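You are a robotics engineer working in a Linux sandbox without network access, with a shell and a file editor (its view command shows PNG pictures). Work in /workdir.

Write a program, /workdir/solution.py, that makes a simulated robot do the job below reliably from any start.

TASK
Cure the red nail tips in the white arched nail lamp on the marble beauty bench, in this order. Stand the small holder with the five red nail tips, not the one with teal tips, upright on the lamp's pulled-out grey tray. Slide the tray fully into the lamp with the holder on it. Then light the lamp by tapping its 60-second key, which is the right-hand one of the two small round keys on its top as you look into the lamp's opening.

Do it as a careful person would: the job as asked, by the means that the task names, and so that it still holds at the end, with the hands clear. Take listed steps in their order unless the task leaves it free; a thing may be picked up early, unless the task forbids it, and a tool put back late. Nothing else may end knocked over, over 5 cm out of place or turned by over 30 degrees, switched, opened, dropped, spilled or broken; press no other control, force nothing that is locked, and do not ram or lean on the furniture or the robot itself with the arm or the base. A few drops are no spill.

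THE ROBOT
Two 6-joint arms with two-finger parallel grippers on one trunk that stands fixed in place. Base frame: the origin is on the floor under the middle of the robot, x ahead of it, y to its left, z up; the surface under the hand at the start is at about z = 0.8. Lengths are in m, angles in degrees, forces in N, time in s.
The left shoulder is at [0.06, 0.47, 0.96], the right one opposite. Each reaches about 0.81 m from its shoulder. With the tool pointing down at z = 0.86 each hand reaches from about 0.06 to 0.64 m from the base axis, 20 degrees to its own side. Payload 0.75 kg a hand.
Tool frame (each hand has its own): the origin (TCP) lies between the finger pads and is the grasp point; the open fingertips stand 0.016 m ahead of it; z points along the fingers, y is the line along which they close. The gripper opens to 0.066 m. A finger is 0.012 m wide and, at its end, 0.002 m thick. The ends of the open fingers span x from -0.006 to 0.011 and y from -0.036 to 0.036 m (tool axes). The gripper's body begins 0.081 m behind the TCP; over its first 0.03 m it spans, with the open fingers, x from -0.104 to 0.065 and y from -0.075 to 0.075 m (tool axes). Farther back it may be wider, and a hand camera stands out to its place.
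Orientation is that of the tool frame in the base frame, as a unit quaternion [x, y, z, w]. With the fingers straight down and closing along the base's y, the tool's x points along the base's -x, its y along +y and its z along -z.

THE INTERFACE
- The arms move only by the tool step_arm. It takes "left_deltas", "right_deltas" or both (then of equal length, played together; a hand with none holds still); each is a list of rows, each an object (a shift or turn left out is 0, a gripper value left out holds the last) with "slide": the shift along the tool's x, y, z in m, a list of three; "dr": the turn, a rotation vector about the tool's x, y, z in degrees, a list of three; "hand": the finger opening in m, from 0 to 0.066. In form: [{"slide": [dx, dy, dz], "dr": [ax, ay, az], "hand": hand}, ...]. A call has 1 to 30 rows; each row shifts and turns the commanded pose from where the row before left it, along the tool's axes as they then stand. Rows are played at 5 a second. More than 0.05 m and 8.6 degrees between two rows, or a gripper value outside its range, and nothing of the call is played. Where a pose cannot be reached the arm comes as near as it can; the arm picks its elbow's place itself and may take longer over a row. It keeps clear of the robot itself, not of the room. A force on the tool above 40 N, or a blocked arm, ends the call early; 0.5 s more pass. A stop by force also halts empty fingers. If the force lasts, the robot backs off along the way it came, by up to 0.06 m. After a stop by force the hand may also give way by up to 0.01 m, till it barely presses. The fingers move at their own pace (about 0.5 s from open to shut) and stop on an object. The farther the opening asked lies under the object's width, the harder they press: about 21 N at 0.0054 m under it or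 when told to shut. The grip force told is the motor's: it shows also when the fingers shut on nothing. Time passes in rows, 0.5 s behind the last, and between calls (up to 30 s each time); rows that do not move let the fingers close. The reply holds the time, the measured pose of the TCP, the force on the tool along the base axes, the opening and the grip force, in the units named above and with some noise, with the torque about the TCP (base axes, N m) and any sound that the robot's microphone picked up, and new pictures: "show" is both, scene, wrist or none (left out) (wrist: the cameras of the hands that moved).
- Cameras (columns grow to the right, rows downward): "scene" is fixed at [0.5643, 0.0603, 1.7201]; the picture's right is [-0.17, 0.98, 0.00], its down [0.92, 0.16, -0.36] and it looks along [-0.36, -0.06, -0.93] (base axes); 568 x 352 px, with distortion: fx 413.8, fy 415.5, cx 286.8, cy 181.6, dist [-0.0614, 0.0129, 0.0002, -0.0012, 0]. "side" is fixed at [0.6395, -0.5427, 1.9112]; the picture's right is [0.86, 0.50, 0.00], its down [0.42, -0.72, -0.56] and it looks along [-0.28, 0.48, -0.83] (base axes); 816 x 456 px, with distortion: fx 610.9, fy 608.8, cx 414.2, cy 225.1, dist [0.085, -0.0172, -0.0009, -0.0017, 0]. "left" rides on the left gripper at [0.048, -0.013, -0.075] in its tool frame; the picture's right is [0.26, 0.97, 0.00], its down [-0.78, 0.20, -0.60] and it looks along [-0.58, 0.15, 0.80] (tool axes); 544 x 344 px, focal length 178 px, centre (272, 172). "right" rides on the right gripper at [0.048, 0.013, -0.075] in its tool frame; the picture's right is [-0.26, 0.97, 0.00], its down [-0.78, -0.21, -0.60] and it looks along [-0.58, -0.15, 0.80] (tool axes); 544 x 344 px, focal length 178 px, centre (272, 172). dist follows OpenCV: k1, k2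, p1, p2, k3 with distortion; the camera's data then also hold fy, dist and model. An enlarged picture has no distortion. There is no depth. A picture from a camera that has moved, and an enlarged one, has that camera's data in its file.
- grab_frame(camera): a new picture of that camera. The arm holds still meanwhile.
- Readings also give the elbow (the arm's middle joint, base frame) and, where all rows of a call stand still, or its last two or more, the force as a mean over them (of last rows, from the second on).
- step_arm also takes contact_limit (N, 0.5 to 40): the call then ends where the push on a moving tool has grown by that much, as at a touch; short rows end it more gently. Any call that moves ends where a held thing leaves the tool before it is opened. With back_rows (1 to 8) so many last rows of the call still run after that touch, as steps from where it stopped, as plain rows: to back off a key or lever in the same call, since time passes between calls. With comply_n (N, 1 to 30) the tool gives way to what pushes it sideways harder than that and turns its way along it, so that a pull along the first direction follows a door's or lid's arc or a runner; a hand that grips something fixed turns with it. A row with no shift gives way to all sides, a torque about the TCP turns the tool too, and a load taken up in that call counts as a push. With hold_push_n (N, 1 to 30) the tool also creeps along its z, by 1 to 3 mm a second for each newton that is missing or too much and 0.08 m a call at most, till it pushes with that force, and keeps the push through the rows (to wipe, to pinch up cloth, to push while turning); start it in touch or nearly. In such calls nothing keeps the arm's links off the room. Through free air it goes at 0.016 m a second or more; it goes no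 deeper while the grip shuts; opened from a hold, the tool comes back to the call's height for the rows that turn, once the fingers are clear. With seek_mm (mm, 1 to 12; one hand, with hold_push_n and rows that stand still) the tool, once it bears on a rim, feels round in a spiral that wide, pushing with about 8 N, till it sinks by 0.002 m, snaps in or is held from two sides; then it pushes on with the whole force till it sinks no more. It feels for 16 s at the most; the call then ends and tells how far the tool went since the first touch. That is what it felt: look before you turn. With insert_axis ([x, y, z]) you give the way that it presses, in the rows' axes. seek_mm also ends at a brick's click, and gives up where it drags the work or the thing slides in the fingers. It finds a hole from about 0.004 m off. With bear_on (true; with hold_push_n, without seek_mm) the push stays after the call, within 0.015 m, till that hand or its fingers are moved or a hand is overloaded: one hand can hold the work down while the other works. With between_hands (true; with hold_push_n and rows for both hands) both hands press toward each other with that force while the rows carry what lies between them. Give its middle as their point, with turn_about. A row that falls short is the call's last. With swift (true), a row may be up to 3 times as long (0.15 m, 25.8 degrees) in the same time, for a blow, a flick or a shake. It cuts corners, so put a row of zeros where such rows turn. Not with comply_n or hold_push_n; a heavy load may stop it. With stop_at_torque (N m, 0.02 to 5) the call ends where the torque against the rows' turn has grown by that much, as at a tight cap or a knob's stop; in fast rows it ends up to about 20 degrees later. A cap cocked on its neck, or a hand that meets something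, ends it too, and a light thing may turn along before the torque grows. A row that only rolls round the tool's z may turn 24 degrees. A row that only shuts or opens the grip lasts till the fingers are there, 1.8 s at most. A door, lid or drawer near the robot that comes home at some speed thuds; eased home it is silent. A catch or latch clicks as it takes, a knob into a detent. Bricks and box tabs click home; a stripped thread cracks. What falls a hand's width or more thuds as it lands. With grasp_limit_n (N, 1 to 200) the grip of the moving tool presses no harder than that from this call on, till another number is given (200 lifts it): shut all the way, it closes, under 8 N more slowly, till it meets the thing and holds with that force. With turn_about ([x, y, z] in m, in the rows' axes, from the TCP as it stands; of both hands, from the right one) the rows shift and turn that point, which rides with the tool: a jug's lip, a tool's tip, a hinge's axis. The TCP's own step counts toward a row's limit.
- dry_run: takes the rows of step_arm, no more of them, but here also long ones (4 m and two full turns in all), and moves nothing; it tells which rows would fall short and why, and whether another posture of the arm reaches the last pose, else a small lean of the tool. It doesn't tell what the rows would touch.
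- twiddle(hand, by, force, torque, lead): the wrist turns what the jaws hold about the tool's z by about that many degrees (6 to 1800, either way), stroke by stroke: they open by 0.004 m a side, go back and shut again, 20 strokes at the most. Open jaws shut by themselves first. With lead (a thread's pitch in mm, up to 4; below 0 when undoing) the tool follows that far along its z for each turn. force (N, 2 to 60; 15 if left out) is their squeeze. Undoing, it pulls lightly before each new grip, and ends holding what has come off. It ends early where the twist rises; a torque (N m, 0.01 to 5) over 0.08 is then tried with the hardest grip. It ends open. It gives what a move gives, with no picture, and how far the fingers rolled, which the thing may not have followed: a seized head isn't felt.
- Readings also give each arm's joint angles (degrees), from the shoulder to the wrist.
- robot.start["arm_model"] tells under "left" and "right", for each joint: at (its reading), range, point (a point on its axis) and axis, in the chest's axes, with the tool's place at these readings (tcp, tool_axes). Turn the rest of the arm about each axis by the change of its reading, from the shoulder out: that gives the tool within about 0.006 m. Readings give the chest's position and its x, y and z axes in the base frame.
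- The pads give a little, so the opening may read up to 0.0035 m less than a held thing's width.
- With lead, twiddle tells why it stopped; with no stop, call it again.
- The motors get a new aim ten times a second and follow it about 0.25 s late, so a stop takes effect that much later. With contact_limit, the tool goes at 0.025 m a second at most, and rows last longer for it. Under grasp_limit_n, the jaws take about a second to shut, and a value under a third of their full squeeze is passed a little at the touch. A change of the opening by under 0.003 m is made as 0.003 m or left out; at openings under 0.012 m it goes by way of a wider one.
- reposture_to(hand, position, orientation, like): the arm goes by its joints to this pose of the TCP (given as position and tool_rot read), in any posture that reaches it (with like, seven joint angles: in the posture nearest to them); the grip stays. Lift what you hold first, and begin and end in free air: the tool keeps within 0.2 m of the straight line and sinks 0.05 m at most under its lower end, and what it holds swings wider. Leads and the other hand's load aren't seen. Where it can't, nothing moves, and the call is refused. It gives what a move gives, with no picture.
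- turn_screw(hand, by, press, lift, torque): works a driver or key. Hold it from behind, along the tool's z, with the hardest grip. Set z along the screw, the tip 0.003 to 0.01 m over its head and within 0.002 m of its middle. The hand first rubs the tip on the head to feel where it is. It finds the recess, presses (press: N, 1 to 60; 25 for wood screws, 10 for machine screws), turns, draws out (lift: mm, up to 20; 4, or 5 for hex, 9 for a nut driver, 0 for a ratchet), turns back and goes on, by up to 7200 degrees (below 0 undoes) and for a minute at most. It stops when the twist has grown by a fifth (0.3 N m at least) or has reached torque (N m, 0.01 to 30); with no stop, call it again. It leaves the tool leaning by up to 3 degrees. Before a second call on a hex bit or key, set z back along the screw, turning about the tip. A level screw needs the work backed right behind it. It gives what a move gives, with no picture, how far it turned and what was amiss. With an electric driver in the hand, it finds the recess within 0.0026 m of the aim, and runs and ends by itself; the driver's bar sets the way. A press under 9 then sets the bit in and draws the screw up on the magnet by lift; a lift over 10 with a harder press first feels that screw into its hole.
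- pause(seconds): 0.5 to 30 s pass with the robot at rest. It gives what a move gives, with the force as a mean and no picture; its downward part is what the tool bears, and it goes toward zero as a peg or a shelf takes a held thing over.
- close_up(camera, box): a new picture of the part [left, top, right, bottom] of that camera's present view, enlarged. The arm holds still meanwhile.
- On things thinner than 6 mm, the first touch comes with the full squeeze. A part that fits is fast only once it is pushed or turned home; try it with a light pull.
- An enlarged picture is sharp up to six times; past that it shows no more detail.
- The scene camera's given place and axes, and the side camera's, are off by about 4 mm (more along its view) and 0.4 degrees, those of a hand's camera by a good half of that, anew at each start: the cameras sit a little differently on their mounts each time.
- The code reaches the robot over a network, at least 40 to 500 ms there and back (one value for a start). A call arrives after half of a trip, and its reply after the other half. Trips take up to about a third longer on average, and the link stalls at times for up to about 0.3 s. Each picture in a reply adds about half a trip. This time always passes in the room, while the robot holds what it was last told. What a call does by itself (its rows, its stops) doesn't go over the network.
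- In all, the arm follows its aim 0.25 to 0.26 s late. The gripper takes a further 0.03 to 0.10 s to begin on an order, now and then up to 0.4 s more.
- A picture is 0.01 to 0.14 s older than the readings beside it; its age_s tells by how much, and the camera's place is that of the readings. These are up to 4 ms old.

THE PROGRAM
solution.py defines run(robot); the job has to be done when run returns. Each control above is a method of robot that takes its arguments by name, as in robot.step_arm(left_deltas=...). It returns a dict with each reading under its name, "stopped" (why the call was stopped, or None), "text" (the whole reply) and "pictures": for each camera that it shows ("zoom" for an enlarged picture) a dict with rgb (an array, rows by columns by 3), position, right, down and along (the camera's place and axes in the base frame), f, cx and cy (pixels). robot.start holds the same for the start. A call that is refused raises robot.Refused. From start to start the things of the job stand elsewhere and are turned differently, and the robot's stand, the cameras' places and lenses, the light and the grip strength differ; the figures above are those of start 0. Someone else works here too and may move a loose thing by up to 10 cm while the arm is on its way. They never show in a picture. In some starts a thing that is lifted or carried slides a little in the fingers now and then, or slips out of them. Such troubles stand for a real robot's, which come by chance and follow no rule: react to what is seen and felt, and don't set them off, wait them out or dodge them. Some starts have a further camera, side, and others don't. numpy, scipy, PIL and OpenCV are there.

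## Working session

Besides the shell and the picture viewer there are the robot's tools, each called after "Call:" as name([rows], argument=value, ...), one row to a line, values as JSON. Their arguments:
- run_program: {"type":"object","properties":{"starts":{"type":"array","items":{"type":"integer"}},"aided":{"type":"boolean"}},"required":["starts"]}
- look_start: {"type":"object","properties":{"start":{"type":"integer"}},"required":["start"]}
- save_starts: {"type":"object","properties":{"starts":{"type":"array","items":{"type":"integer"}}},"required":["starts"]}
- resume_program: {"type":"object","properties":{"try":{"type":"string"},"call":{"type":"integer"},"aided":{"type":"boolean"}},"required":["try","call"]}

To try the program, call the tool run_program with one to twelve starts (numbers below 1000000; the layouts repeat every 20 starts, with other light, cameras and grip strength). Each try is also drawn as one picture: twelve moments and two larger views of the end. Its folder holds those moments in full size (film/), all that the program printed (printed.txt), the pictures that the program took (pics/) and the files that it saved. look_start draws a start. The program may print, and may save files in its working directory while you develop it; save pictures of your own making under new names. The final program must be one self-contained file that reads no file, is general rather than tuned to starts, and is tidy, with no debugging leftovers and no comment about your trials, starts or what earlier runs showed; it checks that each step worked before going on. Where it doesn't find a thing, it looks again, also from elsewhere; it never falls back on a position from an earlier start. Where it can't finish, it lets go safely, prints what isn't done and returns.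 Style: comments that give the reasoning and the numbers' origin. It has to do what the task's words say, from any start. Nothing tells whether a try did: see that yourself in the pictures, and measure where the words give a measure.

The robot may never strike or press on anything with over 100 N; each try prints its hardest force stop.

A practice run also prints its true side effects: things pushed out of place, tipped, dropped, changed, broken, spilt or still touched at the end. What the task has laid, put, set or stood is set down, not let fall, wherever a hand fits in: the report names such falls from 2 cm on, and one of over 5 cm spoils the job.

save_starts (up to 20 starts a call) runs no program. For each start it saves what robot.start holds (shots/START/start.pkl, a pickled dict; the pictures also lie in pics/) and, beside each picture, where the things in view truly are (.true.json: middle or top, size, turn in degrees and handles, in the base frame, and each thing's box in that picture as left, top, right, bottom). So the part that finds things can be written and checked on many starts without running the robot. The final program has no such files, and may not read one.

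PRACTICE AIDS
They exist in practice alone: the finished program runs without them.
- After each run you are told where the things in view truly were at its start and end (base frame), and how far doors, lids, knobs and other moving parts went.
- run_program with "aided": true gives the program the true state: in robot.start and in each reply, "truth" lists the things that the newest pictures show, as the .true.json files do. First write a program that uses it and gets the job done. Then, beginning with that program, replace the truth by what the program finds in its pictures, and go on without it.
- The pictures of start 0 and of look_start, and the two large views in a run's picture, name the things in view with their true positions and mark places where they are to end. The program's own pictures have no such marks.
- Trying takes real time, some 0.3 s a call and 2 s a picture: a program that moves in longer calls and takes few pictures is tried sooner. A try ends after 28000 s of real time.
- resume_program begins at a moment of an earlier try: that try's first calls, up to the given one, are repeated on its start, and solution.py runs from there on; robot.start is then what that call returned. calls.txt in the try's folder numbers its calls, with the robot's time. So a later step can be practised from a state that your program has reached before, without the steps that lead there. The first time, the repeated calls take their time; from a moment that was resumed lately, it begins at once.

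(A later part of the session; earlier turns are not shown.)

Call:
run_program(starts=[48202,73109,125512,209917,314160,402283,558816,637704,771118,904446])

```text
start 48202: the program ran to its end; ended at 206 s after 144 calls; force stops 0; side effects: none; picture: runs/019_start48202/film.png
truly, at the start (base frame, m): nail tip stand middle [0.397, 0.092, 0.812], turned -5.0 degrees; nail lamp tray inside top [0.425, -0.01, 0.809], turned -90.0 degrees; nail lamp tray middle [0.424, -0.01, 0.808], slid to 0.115 (shut 0.0, open 0.115); nail lamp sixty second button middle [0.53, -0.028, 0.901], slid to -0.0 (shut 0.0, open 0.003); nail tip stand middle [0.29, 0.061, 0.812], turned -90.0 degrees; ultraviolet steriliser start button middle [0.458, 0.21, 0.846], slid to -0.0 (shut 0.0, open 0.003); wax pot middle [0.34, -0.29, 0.851], turned -90.0 degrees; wax warmer power switch middle [0.455, -0.25, 0.855], turned to -7.0 degrees (shut -7.0, open 7.0); hair slide middle [0.29, 0.29, 0.806], turned -90.0 degrees; nail lamp thirty second button middle [0.53, 0.008, 0.901], slid to -0.0 (shut 0.0, open 0.003); face brush middle [0.36, 0.29, 0.807], turned -90.0 degrees; wax warmer heat dial middle [0.429, -0.32, 0.824], turned to 0.0 degrees (shut 0.0, open 90.0); nail lamp middle [0.567, -0.01, 0.851], turned -90.0 degrees; ultraviolet steriliser lid middle [0.539, 0.29, 0.866], turned to -0.0 degrees (shut 0.0, open 100.0); ultraviolet steriliser middle [0.521, 0.29, 0.829], turned -90.0 degrees; wax warmer middle [0.535, -0.29, 0.842], turned -90.0 degrees
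truly, at the end (base frame, m): nail tip stand middle [0.529, -0.006, 0.821], turned -75.0 degrees; nail lamp tray inside top [0.541, -0.009, 0.809], turned -90.0 degrees; nail lamp tray middle [0.54, -0.009, 0.808], slid to 0.0 (shut 0.0, open 0.115); nail lamp sixty second button middle [0.531, -0.027, 0.901], slid to -0.0 (shut 0.0, open 0.003); cosmetics fridge power switch middle [0.415, 0.54, 1.097], turned to 7.0 degrees (shut -7.0, open 7.0); wax pot middle [0.34, -0.29, 0.851], turned -90.0 degrees; hair slide middle [0.29, 0.29, 0.806], turned -90.0 degrees; face brush middle [0.36, 0.29, 0.807], turned -90.0 degrees; wax warmer heat dial middle [0.429, -0.32, 0.824], turned to 0.0 degrees (shut 0.0, open 90.0); heated roller middle [0.33, -0.56, 0.833], turned -90.0 degrees; wax warmer power switch middle [0.455, -0.25, 0.855], turned to -7.0 degrees (shut -7.0, open 7.0); cosmetics fridge door middle [0.405, 0.609, 0.94], turned to 0.0 degrees (shut 0.0, open 110.0); ultraviolet steriliser start button middle [0.458, 0.21, 0.846], slid to -0.0 (shut 0.0, open 0.003); gel eye mask middle [0.3, 0.59, 0.806], turned -90.0 degrees; ultraviolet steriliser middle [0.521, 0.29, 0.829], turned -90.0 degrees; ultraviolet steriliser lid middle [0.539, 0.29, 0.866], turned to -0.0 degrees (shut 0.0, open 100.0)
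truly, parts that move: nail lamp tray slides from 0 (shut) to 115 (open) mm: 115 at the start, -0 to 115 on the way, 0 at the end; nail lamp sixty second button slides from 0 (shut) to 3 (open) mm: -0 at the start, -0 to 1.9 on the way, -0 at the end; ultraviolet steriliser start button slides from 0 (shut) to 3 (open) mm: -0 at the start, -0 to -0 on the way, -0 at the end; wax warmer power switch turns from -7 (shut) to 7 (open) degrees: -7 at the start, -7 to -7 on the way, -7 at the end; nail lamp thirty second button slides from 0 (shut) to 3 (open) mm: -0 at the start, -0 to -0 on the way, -0 at the end; wax warmer heat dial turns from 0 (shut) to 90 (open) degrees: 0 at the start, 0 to 0 on the way, 0 at the end; ultraviolet steriliser lid turns from 0 (shut) to 100 (open) degrees: -0 at the start, -0 to -0 on the way, -0 at the end; cosmetics fridge power switch turns from -7 (shut) to 7 (open) degrees: 7 at the start, 7 to 7 on the way, 7 at the end
Looking again: the holder is not where it was.

start 73109: the program ran to its end; ended at 205 s after 135 calls; force stops 0; side effects: none; picture: runs/019_start73109/film.png
truly, at the start (base frame, m): nail tip stand middle [0.378, 0.045, 0.812], turned 170.0 degrees; nail lamp tray inside top [0.475, -0.06, 0.809], turned -90.0 degrees; nail lamp tray middle [0.474, -0.06, 0.808], slid to 0.115 (shut 0.0, open 0.115); nail lamp sixty second button middle [0.58, -0.078, 0.901], slid to -0.0 (shut 0.0, open 0.003); nail tip stand middle [0.286, -0.12, 0.812], turned -90.0 degrees; hair slide middle [0.34, 0.24, 0.806], turned -90.0 degrees; wax pot middle [0.39, -0.34, 0.851], turned -90.0 degrees; wax warmer power switch middle [0.505, -0.3, 0.855], turned to -7.0 degrees (shut -7.0, open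 7.0); face brush middle [0.41, 0.24, 0.807], turned -90.0 degrees; ultraviolet steriliser start button middle [0.508, 0.16, 0.846], slid to -0.0 (shut 0.0, open 0.003); nail lamp thirty second button middle [0.58, -0.042, 0.901], slid to -0.0 (shut 0.0, open 0.003); wax warmer heat dial middle [0.48, -0.37, 0.824], turned to 0.0 degrees (shut 0.0, open 90.0); nail lamp middle [0.617, -0.06, 0.851], turned -90.0 degrees; ultraviolet steriliser middle [0.571, 0.24, 0.829], turned -90.0 degrees; ultraviolet steriliser lid middle [0.589, 0.24, 0.866], turned to -0.0 degrees (shut 0.0, open 100.0); wax warmer middle [0.585, -0.34, 0.842], turned -90.0 degrees
truly, at the end (base frame, m): nail tip stand middle [0.622, -0.054, 0.821], turned 104.0 degrees; nail lamp tray inside top [0.59, -0.058, 0.809], turned -91.0 degrees; nail lamp tray middle [0.59, -0.058, 0.808], slid to 0.0 (shut 0.0, open 0.115); nail lamp sixty second button middle [0.58, -0.076, 0.901], slid to -0.0 (shut 0.0, open 0.003); cosmetics fridge power switch middle [0.465, 0.49, 1.097], turned to 7.0 degrees (shut -7.0, open 7.0); wax pot middle [0.39, -0.34, 0.851], turned -90.0 degrees; hair slide middle [0.34, 0.24, 0.806], turned -90.0 degrees; cosmetics fridge door middle [0.455, 0.559, 0.94], turned to 0.0 degrees (shut 0.0, open 110.0); nail tip stand middle [0.286, -0.12, 0.812], turned -90.0 degrees; gel eye mask middle [0.35, 0.54, 0.806], turned -90.0 degrees; face brush middle [0.41, 0.24, 0.807], turned -90.0 degrees; wax warmer heat dial middle [0.48, -0.37, 0.824], turned to 0.0 degrees (shut 0.0, open 90.0); wax warmer power switch middle [0.505, -0.3, 0.855], turned to -7.0 degrees (shut -7.0, open 7.0); heated roller middle [0.38, -0.61, 0.833], turned -90.0 degrees; ultraviolet steriliser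 start button middle [0.508, 0.16, 0.846], slid to -0.0 (shut 0.0, open 0.003)
truly, parts that move: nail lamp tray slides from 0 (shut) to 115 (open) mm: 115 at the start, -0 to 115 on the way, 0 at the end; nail lamp sixty second button slides from 0 (shut) to 3 (open) mm: -0 at the start, -0 to 2.7 on the way, -0 at the end; wax warmer power switch turns from -7 (shut) to 7 (open) degrees: -7 at the start, -7 to -7 on the way, -7 at the end; ultraviolet steriliser start button slides from 0 (shut) to 3 (open) mm: -0 at the start, -0 to -0 on the way, -0 at the end; nail lamp thirty second button slides from 0 (shut) to 3 (open) mm: -0 at the start, -0 to -0 on the way, -0 at the end; wax warmer heat dial turns from 0 (shut) to 90 (open) degrees: 0 at the start, 0 to 0 on the way, 0 at the end; ultraviolet steriliser lid turns from 0 (shut) to 100 (open) degrees: -0 at the start, -0 to -0 on the way, -0 at the end; cosmetics fridge power switch turns from -7 (shut) to 7 (open) degrees: 7 at the start, 7 to 7 on the way, 7 at the end

start 125512: the program ran to its end; ended at 177 s after 132 calls; force stops 0; side effects: none; picture: runs/019_start125512/film.png
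truly, at the start (base frame, m): nail tip stand middle [0.301, 0.089, 0.812], turned -10.0 degrees; nail lamp tray inside top [0.475, -0.06, 0.809], turned -90.0 degrees; nail lamp tray middle [0.474, -0.06, 0.808], slid to 0.115 (shut 0.0, open 0.115); nail lamp sixty second button middle [0.58, -0.078, 0.901], slid to -0.0 (shut 0.0, open 0.003); nail tip stand middle [0.34, -0.046, 0.812], turned -90.0 degrees; wax pot middle [0.39, -0.34, 0.851], turned -90.0 degrees; hair slide middle [0.34, 0.24, 0.806], turned -90.0 degrees; wax warmer power switch middle [0.505, -0.3, 0.855], turned to -7.0 degrees (shut -7.0, open 7.0); ultraviolet steriliser start button middle [0.508, 0.16, 0.846], slid to -0.0 (shut 0.0, open 0.003); face brush middle [0.41, 0.24, 0.807], turned -90.0 degrees; nail lamp thirty second button middle [0.58, -0.042, 0.901], slid to -0.0 (shut 0.0, open 0.003); wax warmer heat dial middle [0.48, -0.37, 0.824], turned to 0.0 degrees (shut 0.0, open 90.0); nail lamp middle [0.617, -0.06, 0.851], turned -90.0 degrees; ultraviolet steriliser middle [0.571, 0.24, 0.829], turned -90.0 degrees; wax warmer middle [0.585, -0.34, 0.842], turned -90.0 degrees; ultraviolet steriliser lid middle [0.589, 0.24, 0.866], turned to -0.0 degrees (shut 0.0, open 100.0)
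truly, at the end (base frame, m): nail tip stand middle [0.569, -0.083, 0.821], turned -76.0 degrees; nail lamp tray inside top [0.593, -0.058, 0.809], turned -91.0 degrees; nail lamp tray middle [0.592, -0.058, 0.808], slid to 0.0 (shut 0.0, open 0.115); nail lamp sixty second button middle [0.582, -0.076, 0.901], slid to -0.0 (shut 0.0, open 0.003); cosmetics fridge power switch middle [0.465, 0.49, 1.097], turned to 7.0 degrees (shut -7.0, open 7.0); wax pot middle [0.39, -0.34, 0.851], turned -90.0 degrees; hair slide middle [0.34, 0.24, 0.806], turned -90.0 degrees; cosmetics fridge door middle [0.455, 0.559, 0.94], turned to 0.0 degrees (shut 0.0, open 110.0); face brush middle [0.41, 0.24, 0.807], turned -90.0 degrees; gel eye mask middle [0.35, 0.54, 0.806], turned -90.0 degrees; wax warmer heat dial middle [0.48, -0.37, 0.824], turned to 0.0 degrees (shut 0.0, open 90.0); wax warmer power switch middle [0.505, -0.3, 0.855], turned to -7.0 degrees (shut -7.0, open 7.0); heated roller middle [0.38, -0.61, 0.833], turned -90.0 degrees; nail tip stand middle [0.34, -0.046, 0.812], turned -90.0 degrees; ultraviolet steriliser start button middle [0.508, 0.16, 0.846], slid to -0.0 (shut 0.0, open 0.003)
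truly, parts that move: nail lamp tray slides from 0 (shut) to 115 (open) mm: 115 at the start, -0 to 115 on the way, 0 at the end; nail lamp sixty second button slides from 0 (shut) to 3 (open) mm: -0 at the start, -0 to 3 on the way, -0 at the end; wax warmer power switch turns from -7 (shut) to 7 (open) degrees: -7 at the start, -7 to -7 on the way, -7 at the end; ultraviolet steriliser start button slides from 0 (shut) to 3 (open) mm: -0 at the start, -0 to -0 on the way, -0 at the end; nail lamp thirty second button slides from 0 (shut) to 3 (open) mm: -0 at the start, -0 to -0 on the way, -0 at the end; wax warmer heat dial turns from 0 (shut) to 90 (open) degrees: 0 at the start, 0 to 0 on the way, 0 at the end; ultraviolet steriliser lid turns from 0 (shut) to 100 (open) degrees: -0 at the start, -0 to -0 on the way, -0 at the end; cosmetics fridge power switch turns from -7 (shut) to 7 (open) degrees: 7 at the start, 7 to 7 on the way, 7 at the end

start 209917: the program ran to its end; ended at 185 s after 130 calls; force stops 0; side effects: none; picture: runs/019_start209917/film.png
truly, at the start (base frame, m): nail tip stand middle [0.37, 0.155, 0.812], turned -25.0 degrees; nail lamp tray inside top [0.425, 0.04, 0.809], turned -90.0 degrees; nail lamp tray middle [0.424, 0.04, 0.808], slid to 0.115 (shut 0.0, open 0.115); nail lamp sixty second button middle [0.53, 0.022, 0.901], slid to -0.0 (shut 0.0, open 0.003); wax pot middle [0.34, -0.24, 0.851], turned -90.0 degrees; wax warmer power switch middle [0.455, -0.2, 0.855], turned to -7.0 degrees (shut -7.0, open 7.0); nail tip stand middle [0.29, 0.087, 0.812], turned -90.0 degrees; wax warmer heat dial middle [0.43, -0.27, 0.824], turned to 0.0 degrees (shut 0.0, open 90.0); nail lamp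 thirty second button middle [0.53, 0.058, 0.901], slid to -0.0 (shut 0.0, open 0.003); ultraviolet steriliser start button middle [0.458, 0.26, 0.846], slid to -0.0 (shut 0.0, open 0.003); hair slide middle [0.29, 0.34, 0.806], turned -90.0 degrees; wax warmer middle [0.535, -0.24, 0.842], turned -90.0 degrees; face brush middle [0.36, 0.34, 0.807], turned -90.0 degrees; nail lamp middle [0.567, 0.04, 0.851], turned -90.0 degrees; ultraviolet steriliser lid middle [0.539, 0.34, 0.866], turned to -0.0 degrees (shut 0.0, open 100.0); ultraviolet steriliser middle [0.521, 0.34, 0.829], turned -90.0 degrees
truly, at the end (base frame, m): nail tip stand middle [0.555, 0.019, 0.821], turned -75.0 degrees; nail lamp tray inside top [0.543, 0.037, 0.809], turned -90.0 degrees; nail lamp tray middle [0.543, 0.037, 0.808], slid to 0.0 (shut 0.0, open 0.115); nail lamp sixty second button middle [0.534, 0.019, 0.901], slid to -0.0 (shut 0.0, open 0.003); hair slide middle [0.29, 0.34, 0.806], turned -90.0 degrees; wax pot middle [0.34, -0.24, 0.851], turned -90.0 degrees; face brush middle [0.36, 0.34, 0.807], turned -90.0 degrees; heated roller middle [0.33, -0.51, 0.833], turned -90.0 degrees; ultraviolet steriliser start button middle [0.458, 0.26, 0.846], slid to -0.0 (shut 0.0, open 0.003); wax warmer heat dial middle [0.43, -0.27, 0.824], turned to 0.0 degrees (shut 0.0, open 90.0); wax warmer power switch middle [0.455, -0.2, 0.855], turned to -7.0 degrees (shut -7.0, open 7.0); nail tip stand middle [0.29, 0.087, 0.812], turned -90.0 degrees; ultraviolet steriliser middle [0.521, 0.34, 0.829], turned -90.0 degrees; ultraviolet steriliser lid middle [0.539, 0.34, 0.866], turned to -0.0 degrees (shut 0.0, open 100.0); heated roller middle [0.55, -0.45, 0.873], turned -90.0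 degrees; roller heater lid middle [0.551, -0.51, 0.898], turned to -0.0 degrees (shut 0.0, open 88.0)
truly, parts that move: nail lamp tray slides from 0 (shut) to 115 (open) mm: 115 at the start, -0 to 115 on the way, 0 at the end; nail lamp sixty second button slides from 0 (shut) to 3 (open) mm: -0 at the start, -0 to 2.8 on the way, -0 at the end; wax warmer power switch turns from -7 (shut) to 7 (open) degrees: -7 at the start, -7 to -7 on the way, -7 at the end; wax warmer heat dial turns from 0 (shut) to 90 (open) degrees: 0 at the start, 0 to 0 on the way, 0 at the end; nail lamp thirty second button slides from 0 (shut) to 3 (open) mm: -0 at the start, -0 to -0 on the way, -0 at the end; ultraviolet steriliser start button slides from 0 (shut) to 3 (open) mm: -0 at the start, -0 to -0 on the way, -0 at the end; ultraviolet steriliser lid turns from 0 (shut) to 100 (open) degrees: -0 at the start, -0 to -0 on the way, -0 at the end; cosmetics fridge door turns from 0 (shut) to 110 (open) degrees: 0 at the start, 0 to 0 on the way, 0 at the end

start 314160: the program ran to its end; ended at 192 s after 125 calls; force stops 0; side effects: none; picture: runs/019_start314160/film.png
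truly, at the start (base frame, m): nail tip stand middle [0.281, 0.061, 0.812], turned -45.0 degrees; nail lamp tray inside top [0.425, -0.01, 0.809], turned -90.0 degrees; nail lamp tray middle [0.424, -0.01, 0.808], slid to 0.115 (shut 0.0, open 0.115); nail lamp sixty second button middle [0.53, -0.028, 0.901], slid to -0.0 (shut 0.0, open 0.003); nail tip stand middle [0.326, -0.07, 0.812], turned -90.0 degrees; wax pot middle [0.34, -0.29, 0.851], turned -90.0 degrees; nail lamp thirty second button middle [0.53, 0.008, 0.901], slid to -0.0 (shut 0.0, open 0.003); wax warmer power switch middle [0.455, -0.25, 0.855], turned to -7.0 degrees (shut -7.0, open 7.0); ultraviolet steriliser start button middle [0.458, 0.21, 0.846], slid to -0.0 (shut 0.0, open 0.003); hair slide middle [0.29, 0.29, 0.806], turned -90.0 degrees; face brush middle [0.36, 0.29, 0.807], turned -90.0 degrees; wax warmer heat dial middle [0.429, -0.32, 0.824], turned to 0.0 degrees (shut 0.0, open 90.0); nail lamp middle [0.567, -0.01, 0.851], turned -90.0 degrees; wax warmer middle [0.535, -0.29, 0.842], turned -90.0 degrees; ultraviolet steriliser lid middle [0.539, 0.29, 0.866], turned to -0.0 degrees (shut 0.0, open 100.0); ultraviolet steriliser middle [0.521, 0.29, 0.829], turned -90.0 degrees
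truly, at the end (base frame, m): nail tip stand middle [0.531, -0.013, 0.821], turned -105.0 degrees; nail lamp tray inside top [0.541, -0.008, 0.809], turned -90.0 degrees; nail lamp tray middle [0.541, -0.008, 0.808], slid to 0.0 (shut 0.0, open 0.115); nail lamp sixty second button middle [0.531, -0.026, 0.901], slid to -0.0 (shut 0.0, open 0.003); cosmetics fridge power switch middle [0.415, 0.54, 1.097], turned to 7.0 degrees (shut -7.0, open 7.0); wax pot middle [0.34, -0.29, 0.851], turned -90.0 degrees; hair slide middle [0.29, 0.29, 0.806], turned -90.0 degrees; face brush middle [0.36, 0.29, 0.807], turned -90.0 degrees; wax warmer heat dial middle [0.429, -0.32, 0.824], turned to 0.0 degrees (shut 0.0, open 90.0); heated roller middle [0.33, -0.56, 0.833], turned -90.0 degrees; wax warmer power switch middle [0.455, -0.25, 0.855], turned to -7.0 degrees (shut -7.0, open 7.0); cosmetics fridge door middle [0.405, 0.609, 0.94], turned to 0.0 degrees (shut 0.0, open 110.0); ultraviolet steriliser start button middle [0.458, 0.21, 0.846], slid to -0.0 (shut 0.0, open 0.003); gel eye mask middle [0.3, 0.59, 0.806], turned -90.0 degrees; ultraviolet steriliser middle [0.521, 0.29, 0.829], turned -90.0 degrees; ultraviolet steriliser lid middle [0.539, 0.29, 0.866], turned to -0.0 degrees (shut 0.0, open 100.0)
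truly, parts that move: nail lamp tray slides from 0 (shut) to 115 (open) mm: 115 at the start, -0 to 115 on the way, 0 at the end; nail lamp sixty second button slides from 0 (shut) to 3 (open) mm: -0 at the start, -0 to 2.2 on the way, -0 at the end; nail lamp thirty second button slides from 0 (shut) to 3 (open) mm: -0 at the start, -0 to -0 on the way, -0 at the end; wax warmer power switch turns from -7 (shut) to 7 (open) degrees: -7 at the start, -7 to -7 on the way, -7 at the end; ultraviolet steriliser start button slides from 0 (shut) to 3 (open) mm: -0 at the start, -0 to -0 on the way, -0 at the end; wax warmer heat dial turns from 0 (shut) to 90 (open) degrees: 0 at the start, 0 to 0 on the way, 0 at the end; ultraviolet steriliser lid turns from 0 (shut) to 100 (open) degrees: -0 at the start, -0 to -0 on the way, -0 at the end; cosmetics fridge power switch turns from -7 (shut) to 7 (open) degrees: 7 at the start, 7 to 7 on the way, 7 at the end

start 402283: the program ran to its end; ended at 225 s after 127 calls; force stops 0; side effects: none; picture: runs/019_start402283/film.png
truly, at the start (base frame, m): nail tip stand middle [0.337, 0.159, 0.812], turned -19.0 degrees; nail lamp tray inside top [0.425, -0.01, 0.809], turned -90.0 degrees; nail lamp tray middle [0.424, -0.01, 0.808], slid to 0.115 (shut 0.0, open 0.115); nail lamp sixty second button middle [0.53, -0.028, 0.901], slid to -0.0 (shut 0.0, open 0.003); nail tip stand middle [0.29, 0.054, 0.812], turned -90.0 degrees; ultraviolet steriliser start button middle [0.458, 0.21, 0.846], slid to -0.0 (shut 0.0, open 0.003); nail lamp thirty second button middle [0.53, 0.008, 0.901], slid to -0.0 (shut 0.0, open 0.003); hair slide middle [0.29, 0.29, 0.806], turned -90.0 degrees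; wax pot middle [0.34, -0.29, 0.851], turned -90.0 degrees; wax warmer power switch middle [0.455, -0.25, 0.855], turned to -7.0 degrees (shut -7.0, open 7.0); face brush middle [0.36, 0.29, 0.807], turned -90.0 degrees; nail lamp middle [0.567, -0.01, 0.851], turned -90.0 degrees; wax warmer heat dial middle [0.429, -0.32, 0.824], turned to 0.0 degrees (shut 0.0, open 90.0); ultraviolet steriliser lid middle [0.539, 0.29, 0.866], turned to -0.0 degrees (shut 0.0, open 100.0); ultraviolet steriliser middle [0.521, 0.29, 0.829], turned -90.0 degrees; wax warmer middle [0.535, -0.29, 0.842], turned -90.0 degrees
truly, at the end (base frame, m): nail tip stand middle [0.534, -0.006, 0.821], turned -75.0 degrees; nail lamp tray inside top [0.542, -0.009, 0.809], turned -90.0 degrees; nail lamp tray middle [0.541, -0.009, 0.808], slid to 0.0 (shut 0.0, open 0.115); nail lamp sixty second button middle [0.532, -0.027, 0.901], slid to -0.0 (shut 0.0, open 0.003); cosmetics fridge power switch middle [0.415, 0.54, 1.097], turned to 7.0 degrees (shut -7.0, open 7.0); wax pot middle [0.34, -0.29, 0.851], turned -90.0 degrees; hair slide middle [0.29, 0.29, 0.806], turned -90.0 degrees; face brush middle [0.36, 0.29, 0.807], turned -90.0 degrees; wax warmer heat dial middle [0.429, -0.32, 0.824], turned to 0.0 degrees (shut 0.0, open 90.0); heated roller middle [0.33, -0.56, 0.833], turned -90.0 degrees; wax warmer power switch middle [0.455, -0.25, 0.855], turned to -7.0 degrees (shut -7.0, open 7.0); cosmetics fridge door middle [0.405, 0.609, 0.94], turned to 0.0 degrees (shut 0.0, open 110.0); ultraviolet steriliser start button middle [0.458, 0.21, 0.846], slid to -0.0 (shut 0.0, open 0.003); gel eye mask middle [0.3, 0.59, 0.806], turned -90.0 degrees; ultraviolet steriliser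 middle [0.521, 0.29, 0.829], turned -90.0 degrees; ultraviolet steriliser lid middle [0.539, 0.29, 0.866], turned to -0.0 degrees (shut 0.0, open 100.0)
truly, parts that move: nail lamp tray slides from 0 (shut) to 115 (open) mm: 115 at the start, -0 to 115 on the way, 0 at the end; nail lamp sixty second button slides from 0 (shut) to 3 (open) mm: -0 at the start, -0 to 2.3 on the way, -0 at the end; ultraviolet steriliser start button slides from 0 (shut) to 3 (open) mm: -0 at the start, -0 to -0 on the way, -0 at the end; nail lamp thirty second button slides from 0 (shut) to 3 (open) mm: -0 at the start, -0 to -0 on the way, -0 at the end; wax warmer power switch turns from -7 (shut) to 7 (open) degrees: -7 at the start, -7 to -7 on the way, -7 at the end; wax warmer heat dial turns from 0 (shut) to 90 (open) degrees: 0 at the start, 0 to 0 on the way, 0 at the end; ultraviolet steriliser lid turns from 0 (shut) to 100 (open) degrees: -0 at the start, -0 to -0 on the way, -0 at the end; cosmetics fridge power switch turns from -7 (shut) to 7 (open) degrees: 7 at the start, 7 to 7 on the way, 7 at the end

start 558816: the program ran to its end; ended at 171 s after 127 calls; force stops 0; side effects: none; picture: runs/019_start558816/film.png
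truly, at the start (base frame, m): nail tip stand middle [0.394, 0.19, 0.812], turned -157.0 degrees; nail lamp tray inside top [0.475, 0.04, 0.809], turned -90.0 degrees; nail lamp tray middle [0.474, 0.04, 0.808], slid to 0.115 (shut 0.0, open 0.115); nail lamp sixty second button middle [0.58, 0.022, 0.901], slid to -0.0 (shut 0.0, open 0.003); wax pot middle [0.39, -0.24, 0.851], turned -90.0 degrees; nail tip stand middle [0.34, 0.078, 0.812], turned -90.0 degrees; wax warmer power switch middle [0.505, -0.2, 0.855], turned to -7.0 degrees (shut -7.0, open 7.0); wax warmer heat dial middle [0.48, -0.27, 0.824], turned to 0.0 degrees (shut 0.0, open 90.0); ultraviolet steriliser start button middle [0.508, 0.26, 0.846], slid to -0.0 (shut 0.0, open 0.003); hair slide middle [0.34, 0.34, 0.806], turned -90.0 degrees; nail lamp thirty second button middle [0.58, 0.058, 0.901], slid to -0.0 (shut 0.0, open 0.003); face brush middle [0.41, 0.34, 0.807], turned -90.0 degrees; wax warmer middle [0.585, -0.24, 0.842], turned -90.0 degrees; ultraviolet steriliser lid middle [0.589, 0.34, 0.866], turned to -0.0 degrees (shut 0.0, open 100.0); nail lamp middle [0.617, 0.04, 0.851], turned -90.0 degrees; ultraviolet steriliser middle [0.571, 0.34, 0.829], turned -90.0 degrees
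truly, at the end (base frame, m): nail tip stand middle [0.576, 0.042, 0.821], turned 105.0 degrees; nail lamp tray inside top [0.59, 0.039, 0.809], turned -90.0 degrees; nail lamp tray middle [0.589, 0.039, 0.808], slid to 0.0 (shut 0.0, open 0.115); nail lamp sixty second button middle [0.58, 0.021, 0.901], slid to -0.0 (shut 0.0, open 0.003); hair slide middle [0.34, 0.34, 0.806], turned -90.0 degrees; wax pot middle [0.39, -0.24, 0.851], turned -90.0 degrees; heated roller middle [0.38, -0.51, 0.833], turned -90.0 degrees; face brush middle [0.41, 0.34, 0.807], turned -90.0 degrees; wax warmer heat dial middle [0.48, -0.27, 0.824], turned to 0.0 degrees (shut 0.0, open 90.0); ultraviolet steriliser start button middle [0.508, 0.26, 0.846], slid to -0.0 (shut 0.0, open 0.003); wax warmer power switch middle [0.505, -0.2, 0.855], turned to -7.0 degrees (shut -7.0, open 7.0); nail tip stand middle [0.34, 0.078, 0.812], turned -90.0 degrees; cosmetics fridge door middle [0.455, 0.659, 0.94], turned to 0.0 degrees (shut 0.0, open 110.0); gel eye mask middle [0.35, 0.64, 0.806], turned -90.0 degrees; ultraviolet steriliser middle [0.571, 0.34, 0.829], turned -90.0 degrees; ultraviolet steriliser lid middle [0.589, 0.34, 0.866], turned to -0.0 degrees (shut 0.0, open 100.0)
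truly, parts that move: nail lamp tray slides from 0 (shut) to 115 (open) mm: 115 at the start, -0 to 115 on the way, 0 at the end; nail lamp sixty second button slides from 0 (shut) to 3 (open) mm: -0 at the start, -0 to 3 on the way, -0 at the end; wax warmer power switch turns from -7 (shut) to 7 (open) degrees: -7 at the start, -7 to -7 on the way, -7 at the end; wax warmer heat dial turns from 0 (shut) to 90 (open) degrees: 0 at the start, 0 to 0 on the way, 0 at the end; ultraviolet steriliser start button slides from 0 (shut) to 3 (open) mm: -0 at the start, -0 to -0 on the way, -0 at the end; nail lamp thirty second button slides from 0 (shut) to 3 (open) mm: -0 at the start, -0 to -0 on the way, -0 at the end; ultraviolet steriliser lid turns from 0 (shut) to 100 (open) degrees: -0 at the start, -0 to -0 on the way, -0 at the end; cosmetics fridge door turns from 0 (shut) to 110 (open) degrees: 0 at the start, 0 to 0 on the way, 0 at the end

start 637704: the program ran to its end; ended at 185 s after 143 calls; force stops 0; side effects: none; picture: runs/019_start637704/film.png
truly, at the start (base frame, m): nail tip stand middle [0.267, 0.142, 0.812], turned 109.0 degrees; nail lamp tray inside top [0.425, -0.01, 0.809], turned -90.0 degrees; nail lamp tray middle [0.424, -0.01, 0.808], slid to 0.115 (shut 0.0, open 0.115); nail lamp sixty second button middle [0.53, -0.028, 0.901], slid to -0.0 (shut 0.0, open 0.003); ultraviolet steriliser start button middle [0.458, 0.21, 0.846], slid to -0.0 (shut 0.0, open 0.003); nail tip stand middle [0.29, 0.021, 0.812], turned -90.0 degrees; nail lamp thirty second button middle [0.53, 0.008, 0.901], slid to -0.0 (shut 0.0, open 0.003); face brush middle [0.36, 0.29, 0.807], turned -90.0 degrees; hair slide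 middle [0.29, 0.29, 0.806], turned -90.0 degrees; wax pot middle [0.34, -0.29, 0.851], turned -90.0 degrees; wax warmer power switch middle [0.455, -0.25, 0.855], turned to -7.0 degrees (shut -7.0, open 7.0); ultraviolet steriliser lid middle [0.539, 0.29, 0.866], turned to -0.0 degrees (shut 0.0, open 100.0); ultraviolet steriliser middle [0.521, 0.29, 0.829], turned -90.0 degrees; nail lamp middle [0.567, -0.01, 0.851], turned -90.0 degrees; wax warmer heat dial middle [0.429, -0.32, 0.824], turned to 0.0 degrees (shut 0.0, open 90.0); wax warmer middle [0.535, -0.29, 0.842], turned -90.0 degrees
truly, at the end (base frame, m): nail tip stand middle [0.531, -0.008, 0.821], turned 105.0 degrees; nail lamp tray middle [0.538, -0.011, 0.808], slid to 0.0 (shut 0.0, open 0.115); nail lamp sixty second button middle [0.529, -0.029, 0.901], slid to -0.0 (shut 0.0, open 0.003); cosmetics fridge power switch middle [0.415, 0.54, 1.097], turned to 7.0 degrees (shut -7.0, open 7.0); wax pot middle [0.34, -0.29, 0.851], turned -90.0 degrees; hair slide middle [0.29, 0.29, 0.806], turned -90.0 degrees; face brush middle [0.36, 0.29, 0.807], turned -90.0 degrees; wax warmer heat dial middle [0.429, -0.32, 0.824], turned to 0.0 degrees (shut 0.0, open 90.0); heated roller middle [0.33, -0.56, 0.833], turned -90.0 degrees; wax warmer power switch middle [0.455, -0.25, 0.855], turned to -7.0 degrees (shut -7.0, open 7.0); cosmetics fridge door middle [0.405, 0.609, 0.94], turned to 0.0 degrees (shut 0.0, open 110.0); ultraviolet steriliser start button middle [0.458, 0.21, 0.846], slid to -0.0 (shut 0.0, open 0.003); gel eye mask middle [0.3, 0.59, 0.806], turned -90.0 degrees; ultraviolet steriliser middle [0.521, 0.29, 0.829], turned -90.0 degrees; ultraviolet steriliser lid middle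 [0.539, 0.29, 0.866], turned to -0.0 degrees (shut 0.0, open 100.0); wax warmer middle [0.535, -0.29, 0.842], turned -90.0 degrees
truly, parts that move: nail lamp tray slides from 0 (shut) to 115 (open) mm: 115 at the start, -0 to 115 on the way, 0 at the end; nail lamp sixty second button slides from 0 (shut) to 3 (open) mm: -0 at the start, -0 to 2.3 on the way, -0 at the end; ultraviolet steriliser start button slides from 0 (shut) to 3 (open) mm: -0 at the start, -0 to -0 on the way, -0 at the end; nail lamp thirty second button slides from 0 (shut) to 3 (open) mm: -0 at the start, -0 to -0 on the way, -0 at the end; wax warmer power switch turns from -7 (shut) to 7 (open) degrees: -7 at the start, -7 to -7 on the way, -7 at the end; ultraviolet steriliser lid turns from 0 (shut) to 100 (open) degrees: -0 at the start, -0 to -0 on the way, -0 at the end; wax warmer heat dial turns from 0 (shut) to 90 (open) degrees: 0 at the start, 0 to 0 on the way, 0 at the end; cosmetics fridge power switch turns from -7 (shut) to 7 (open) degrees: 7 at the start, 7 to 7 on the way, 7 at the end
Looking again: the holder is not where it was.

start 771118: the program ran to its end; ended at 173 s after 127 calls; force stops 0; side effects: none; picture: runs/019_start771118/film.png
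truly, at the start (base frame, m): nail tip stand middle [0.256, 0.107, 0.812], turned 21.0 degrees; nail lamp tray inside top [0.425, -0.06, 0.809], turned -90.0 degrees; nail lamp tray middle [0.424, -0.06, 0.808], slid to 0.115 (shut 0.0, open 0.115); nail lamp sixty second button middle [0.53, -0.078, 0.901], slid to -0.0 (shut 0.0, open 0.003); nail tip stand middle [0.29, -0.038, 0.812], turned -90.0 degrees; nail lamp thirty second button middle [0.53, -0.042, 0.901], slid to -0.0 (shut 0.0, open 0.003); wax pot middle [0.34, -0.34, 0.851], turned -90.0 degrees; ultraviolet steriliser start button middle [0.458, 0.16, 0.846], slid to -0.0 (shut 0.0, open 0.003); hair slide middle [0.29, 0.24, 0.806], turned -90.0 degrees; face brush middle [0.36, 0.24, 0.807], turned -90.0 degrees; wax warmer heat dial middle [0.429, -0.37, 0.824], turned to 0.0 degrees (shut 0.0, open 90.0); nail lamp middle [0.567, -0.06, 0.851], turned -90.0 degrees; wax warmer middle [0.535, -0.34, 0.842], turned -90.0 degrees; ultraviolet steriliser lid middle [0.539, 0.24, 0.866], turned to -0.0 degrees (shut 0.0, open 100.0); ultraviolet steriliser middle [0.521, 0.24, 0.829], turned -90.0 degrees; cosmetics fridge power switch middle [0.415, 0.49, 1.097], turned to 7.0 degrees (shut -7.0, open 7.0)
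truly, at the end (base frame, m): nail tip stand middle [0.536, -0.057, 0.821], turned -76.0 degrees; nail lamp tray inside top [0.546, -0.059, 0.809], turned -92.0 degrees; nail lamp tray middle [0.546, -0.059, 0.808], slid to 0.0 (shut 0.0, open 0.115); nail lamp sixty second button middle [0.536, -0.077, 0.901], slid to -0.0 (shut 0.0, open 0.003); cosmetics fridge power switch middle [0.415, 0.49, 1.097], turned to 7.0 degrees (shut -7.0, open 7.0); wax pot middle [0.34, -0.34, 0.851], turned -90.0 degrees; hair slide middle [0.29, 0.24, 0.806], turned -90.0 degrees; cosmetics fridge door middle [0.405, 0.559, 0.94], turned to 0.0 degrees (shut 0.0, open 110.0); wax warmer power switch middle [0.455, -0.3, 0.855], turned to -7.0 degrees (shut -7.0, open 7.0); face brush middle [0.36, 0.24, 0.807], turned -90.0 degrees; wax warmer heat dial middle [0.429, -0.37, 0.824], turned to 0.0 degrees (shut 0.0, open 90.0); gel eye mask middle [0.3, 0.54, 0.806], turned -90.0 degrees; heated roller middle [0.33, -0.61, 0.833], turned -90.0 degrees; ultraviolet steriliser start button middle [0.458, 0.16, 0.846], slid to -0.0 (shut 0.0, open 0.003); wax warmer middle [0.535, -0.34, 0.842], turned -90.0 degrees; nail tip stand middle [0.29, -0.038, 0.812], turned -90.0 degrees
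truly, parts that move: nail lamp tray slides from 0 (shut) to 115 (open) mm: 115 at the start, -0 to 115 on the way, 0 at the end; nail lamp sixty second button slides from 0 (shut) to 3 (open) mm: -0 at the start, -0 to 3 on the way, -0 at the end; nail lamp thirty second button slides from 0 (shut) to 3 (open) mm: -0 at the start, -0 to -0 on the way, -0 at the end; ultraviolet steriliser start button slides from 0 (shut) to 3 (open) mm: -0 at the start, -0 to -0 on the way, -0 at the end; wax warmer heat dial turns from 0 (shut) to 90 (open) degrees: 0 at the start, 0 to 0 on the way, 0 at the end; ultraviolet steriliser lid turns from 0 (shut) to 100 (open) degrees: -0 at the start, -0 to -0 on the way, -0 at the end; cosmetics fridge power switch turns from -7 (shut) to 7 (open) degrees: 7 at the start, 7 to 7 on the way, 7 at the end; cosmetics fridge door turns from 0 (shut) to 110 (open) degrees: 0 at the start, 0 to 0 on the way, 0 at the end

start 904446: the program ran to its end; ended at 207 s after 144 calls; force stops 0; side effects: none; picture: runs/019_start904446/film.png
truly, at the start (base frame, m): nail tip stand middle [0.265, 0.182, 0.812], turned -50.0 degrees; nail lamp tray inside top [0.425, -0.01, 0.809], turned -90.0 degrees; nail lamp tray middle [0.424, -0.01, 0.808], slid to 0.115 (shut 0.0, open 0.115); nail lamp sixty second button middle [0.53, -0.028, 0.901], slid to -0.0 (shut 0.0, open 0.003); ultraviolet steriliser start button middle [0.458, 0.21, 0.846], slid to -0.0 (shut 0.0, open 0.003); nail tip stand middle [0.29, 0.032, 0.812], turned -90.0 degrees; nail lamp thirty second button middle [0.53, 0.008, 0.901], slid to -0.0 (shut 0.0, open 0.003); hair slide middle [0.29, 0.29, 0.806], turned -90.0 degrees; face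 brush middle [0.36, 0.29, 0.807], turned -90.0 degrees; wax pot middle [0.34, -0.29, 0.851], turned -90.0 degrees; wax warmer power switch middle [0.455, -0.25, 0.855], turned to -7.0 degrees (shut -7.0, open 7.0); ultraviolet steriliser lid middle [0.539, 0.29, 0.866], turned to -0.0 degrees (shut 0.0, open 100.0); ultraviolet steriliser middle [0.521, 0.29, 0.829], turned -90.0 degrees; nail lamp middle [0.567, -0.01, 0.851], turned -90.0 degrees; wax warmer heat dial middle [0.429, -0.32, 0.824], turned to 0.0 degrees (shut 0.0, open 90.0); wax warmer middle [0.535, -0.29, 0.842], turned -90.0 degrees
truly, at the end (base frame, m): nail tip stand middle [0.531, -0.006, 0.821], turned -75.0 degrees; nail lamp tray inside top [0.542, -0.009, 0.809], turned -90.0 degrees; nail lamp tray middle [0.541, -0.009, 0.808], slid to 0.0 (shut 0.0, open 0.115); nail lamp sixty second button middle [0.532, -0.027, 0.901], slid to -0.0 (shut 0.0, open 0.003); cosmetics fridge power switch middle [0.415, 0.54, 1.097], turned to 7.0 degrees (shut -7.0, open 7.0); wax pot middle [0.34, -0.29, 0.851], turned -90.0 degrees; hair slide middle [0.29, 0.29, 0.806], turned -90.0 degrees; face brush middle [0.36, 0.29, 0.807], turned -90.0 degrees; wax warmer heat dial middle [0.429, -0.32, 0.824], turned to 0.0 degrees (shut 0.0, open 90.0); heated roller middle [0.33, -0.56, 0.833], turned -90.0 degrees; wax warmer power switch middle [0.455, -0.25, 0.855], turned to -7.0 degrees (shut -7.0, open 7.0); cosmetics fridge door middle [0.405, 0.609, 0.94], turned to 0.0 degrees (shut 0.0, open 110.0); ultraviolet steriliser start button middle [0.458, 0.21, 0.846], slid to -0.0 (shut 0.0, open 0.003); gel eye mask middle [0.3, 0.59, 0.806], turned -90.0 degrees; ultraviolet steriliser middle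 [0.521, 0.29, 0.829], turned -90.0 degrees; ultraviolet steriliser lid middle [0.539, 0.29, 0.866], turned to -0.0 degrees (shut 0.0, open 100.0)
truly, parts that move: nail lamp tray slides from 0 (shut) to 115 (open) mm: 115 at the start, -0 to 115 on the way, 0 at the end; nail lamp sixty second button slides from 0 (shut) to 3 (open) mm: -0 at the start, -0 to 1.9 on the way, -0 at the end; ultraviolet steriliser start button slides from 0 (shut) to 3 (open) mm: -0 at the start, -0 to -0 on the way, -0 at the end; nail lamp thirty second button slides from 0 (shut) to 3 (open) mm: -0 at the start, -0 to -0 on the way, -0 at the end; wax warmer power switch turns from -7 (shut) to 7 (open) degrees: -7 at the start, -7 to -7 on the way, -7 at the end; ultraviolet steriliser lid turns from 0 (shut) to 100 (open) degrees: -0 at the start, -0 to -0 on the way, -0 at the end; wax warmer heat dial turns from 0 (shut) to 90 (open) degrees: 0 at the start, 0 to 0 on the way, 0 at the end; cosmetics fridge power switch turns from -7 (shut) to 7 (open) degrees: 7 at the start, 7 to 7 on the way, 7 at the end
Looking again: the holder is not where it was.
```

```bash
cd /workdir && md5sum solution.py dev/final_v1.py && ls runs | tail -15 && ls runs/019_start48202 runs/019_start48202/pics | head -80 && cat dev/tile.py
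```

```text
647af15f287c0f48e1e036c9d874aaed  solution.py
647af15f287c0f48e1e036c9d874aaed  dev/final_v1.py
018_start1015
018_start1016
018_start1017
018_start1018
018_start1019
019_start125512
019_start209917
019_start314160
019_start402283
019_start48202
019_start558816
019_start637704
019_start73109
019_start771118
019_start904446
runs/019_start48202:
calls.txt
film
film.png
pics
printed.txt
solution.py

runs/019_start48202/pics:
000_left.json
000_left.png
000_right.json
000_right.png
000_scene.json
000_scene.png
000_side.json
000_side.png
003_scene.json
003_scene.png
004_zoom.json
004_zoom.png
005_zoom.json
005_zoom.png
006_scene.json
006_scene.png
007_zoom.json
007_zoom.png
008_scene.json
008_scene.png
009_zoom.json
009_zoom.png
013_left.json
013_left.png
015_left.json
015_left.png
018_left.json
018_left.png
023_left.json
023_left.png
025_left.json
025_left.png
029_scene.json
029_scene.png
030_zoom.json
030_zoom.png
031_zoom.json
031_zoom.png
032_scene.json
032_scene.png
033_zoom.json
033_zoom.png
034_scene.json
034_scene.png
035_zoom.json
035_zoom.png
040_left.json
040_left.png
042_left.json
042_left.png
046_left.json
046_left.png
050_left.json
050_left.png
053_left.json
053_left.png
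055_left.json
055_left.png
058_left.json
058_left.png
060_left.json
060_left.png
068_scene.json
068_scene.png
069_zoom.json
069_zoom.png
070_zoom.json
070_zoom.png
071_scene.json
071_scene.png
072_zoom.json
import sys,cv2,numpy as np
# tile.py out cols width files...
out,cols,w=sys.argv[1],int(sys.argv[2]),int(sys.argv[3])
ims=[]
for f in sys.argv[4:]:
    im=cv2.imread(f); h=int(round(im.shape[0]*w/im.shape[1])); im=cv2.resize(im,(w,h),interpolation=cv2.INTER_CUBIC if w>im.shape[1] else cv2.INTER_AREA)
    cv2.putText(im,f.split('/')[-1][:-4],(3,14),0,0.5,(0,255,255),1); ims.append(im)
H=max(i.shape[0] for i in ims)
ims=[np.pad(i,((0,H-i.shape[0]),(0,0),(0,0))) for i in ims]
while len(ims)%cols: ims.append(np.zeros_like(ims[0]))
cv2.imwrite(out,np.vstack([np.hstack(ims[i:i+cols]) for i in range(0,len(ims),cols)]))
```

```bash
cd /workdir && for d in runs/019_start*; do echo "== $d"; cat $d/printed.txt | tail -5; ls $d/pics/*.png | tail -3; ls $d/film | tail -3; grep -i -c thud $d/calls.txt; done; tail -15 runs/019_start48202/calls.txt
```

```text
== runs/019_start125512
runs/019_start125512/pics/149_right.png
runs/019_start125512/pics/150_zoom.png
runs/019_start125512/pics/152_zoom.png
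09_138s.png
10_159s.png
11_177s.png
0
== runs/019_start209917
runs/019_start209917/pics/147_left.png
runs/019_start209917/pics/148_zoom.png
runs/019_start209917/pics/150_zoom.png
09_142s.png
10_165s.png
11_185s.png
0
== runs/019_start314160
runs/019_start314160/pics/142_right.png
runs/019_start314160/pics/143_zoom.png
runs/019_start314160/pics/145_zoom.png
09_149s.png
10_162s.png
11_192s.png
0
== runs/019_start402283
runs/019_start402283/pics/146_right.png
runs/019_start402283/pics/147_zoom.png
runs/019_start402283/pics/149_zoom.png
09_173s.png
10_191s.png
11_225s.png
0
== runs/019_start48202
Looking again: the holder is not where it was.
runs/019_start48202/pics/164_right.png
runs/019_start48202/pics/165_zoom.png
runs/019_start48202/pics/167_zoom.png
09_161s.png
10_179s.png
11_206s.png
0
== runs/019_start558816
runs/019_start558816/pics/143_left.png
runs/019_start558816/pics/144_zoom.png
runs/019_start558816/pics/146_zoom.png
09_133s.png
10_154s.png
11_171s.png
0
== runs/019_start637704
Looking again: the holder is not where it was.
runs/019_start637704/pics/159_right.png
runs/019_start637704/pics/160_zoom.png
runs/019_start637704/pics/163_zoom.png
09_147s.png
10_162s.png
11_185s.png
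0
== runs/019_start73109
runs/019_start73109/pics/154_right.png
runs/019_start73109/pics/155_zoom.png
runs/019_start73109/pics/157_zoom.png
09_158s.png
10_175s.png
11_205s.png
0
== runs/019_start771118
runs/019_start771118/pics/144_right.png
runs/019_start771118/pics/145_zoom.png
runs/019_start771118/pics/147_zoom.png
09_137s.png
10_156s.png
11_173s.png
0
== runs/019_start904446
Looking again: the holder is not where it was.
runs/019_start904446/pics/162_right.png
runs/019_start904446/pics/163_zoom.png
runs/019_start904446/pics/165_zoom.png
09_160s.png
10_178s.png
11_207s.png
0
130 189.7 s step_arm
131 190.8 s step_arm
132 191.9 s step_arm
133 192.9 s step_arm
134 194.0 s step_arm
135 195.1 s step_arm
136 196.2 s step_arm
137 197.5 s step_arm
138 198.6 s step_arm
139 200.2 s step_arm
140 200.4 s grab_frame
141 200.8 s close_up
142 203.6 s pause
143 203.7 s close_up
144 205.9 s reposture_to
```

```bash
cd /workdir && python3 dev/tile.py /tmp/end019.png 4 400 $(for d in runs/019_start*; do ls $d/pics/*zoom.png | tail -1; done)
```

```text
(no output)
```

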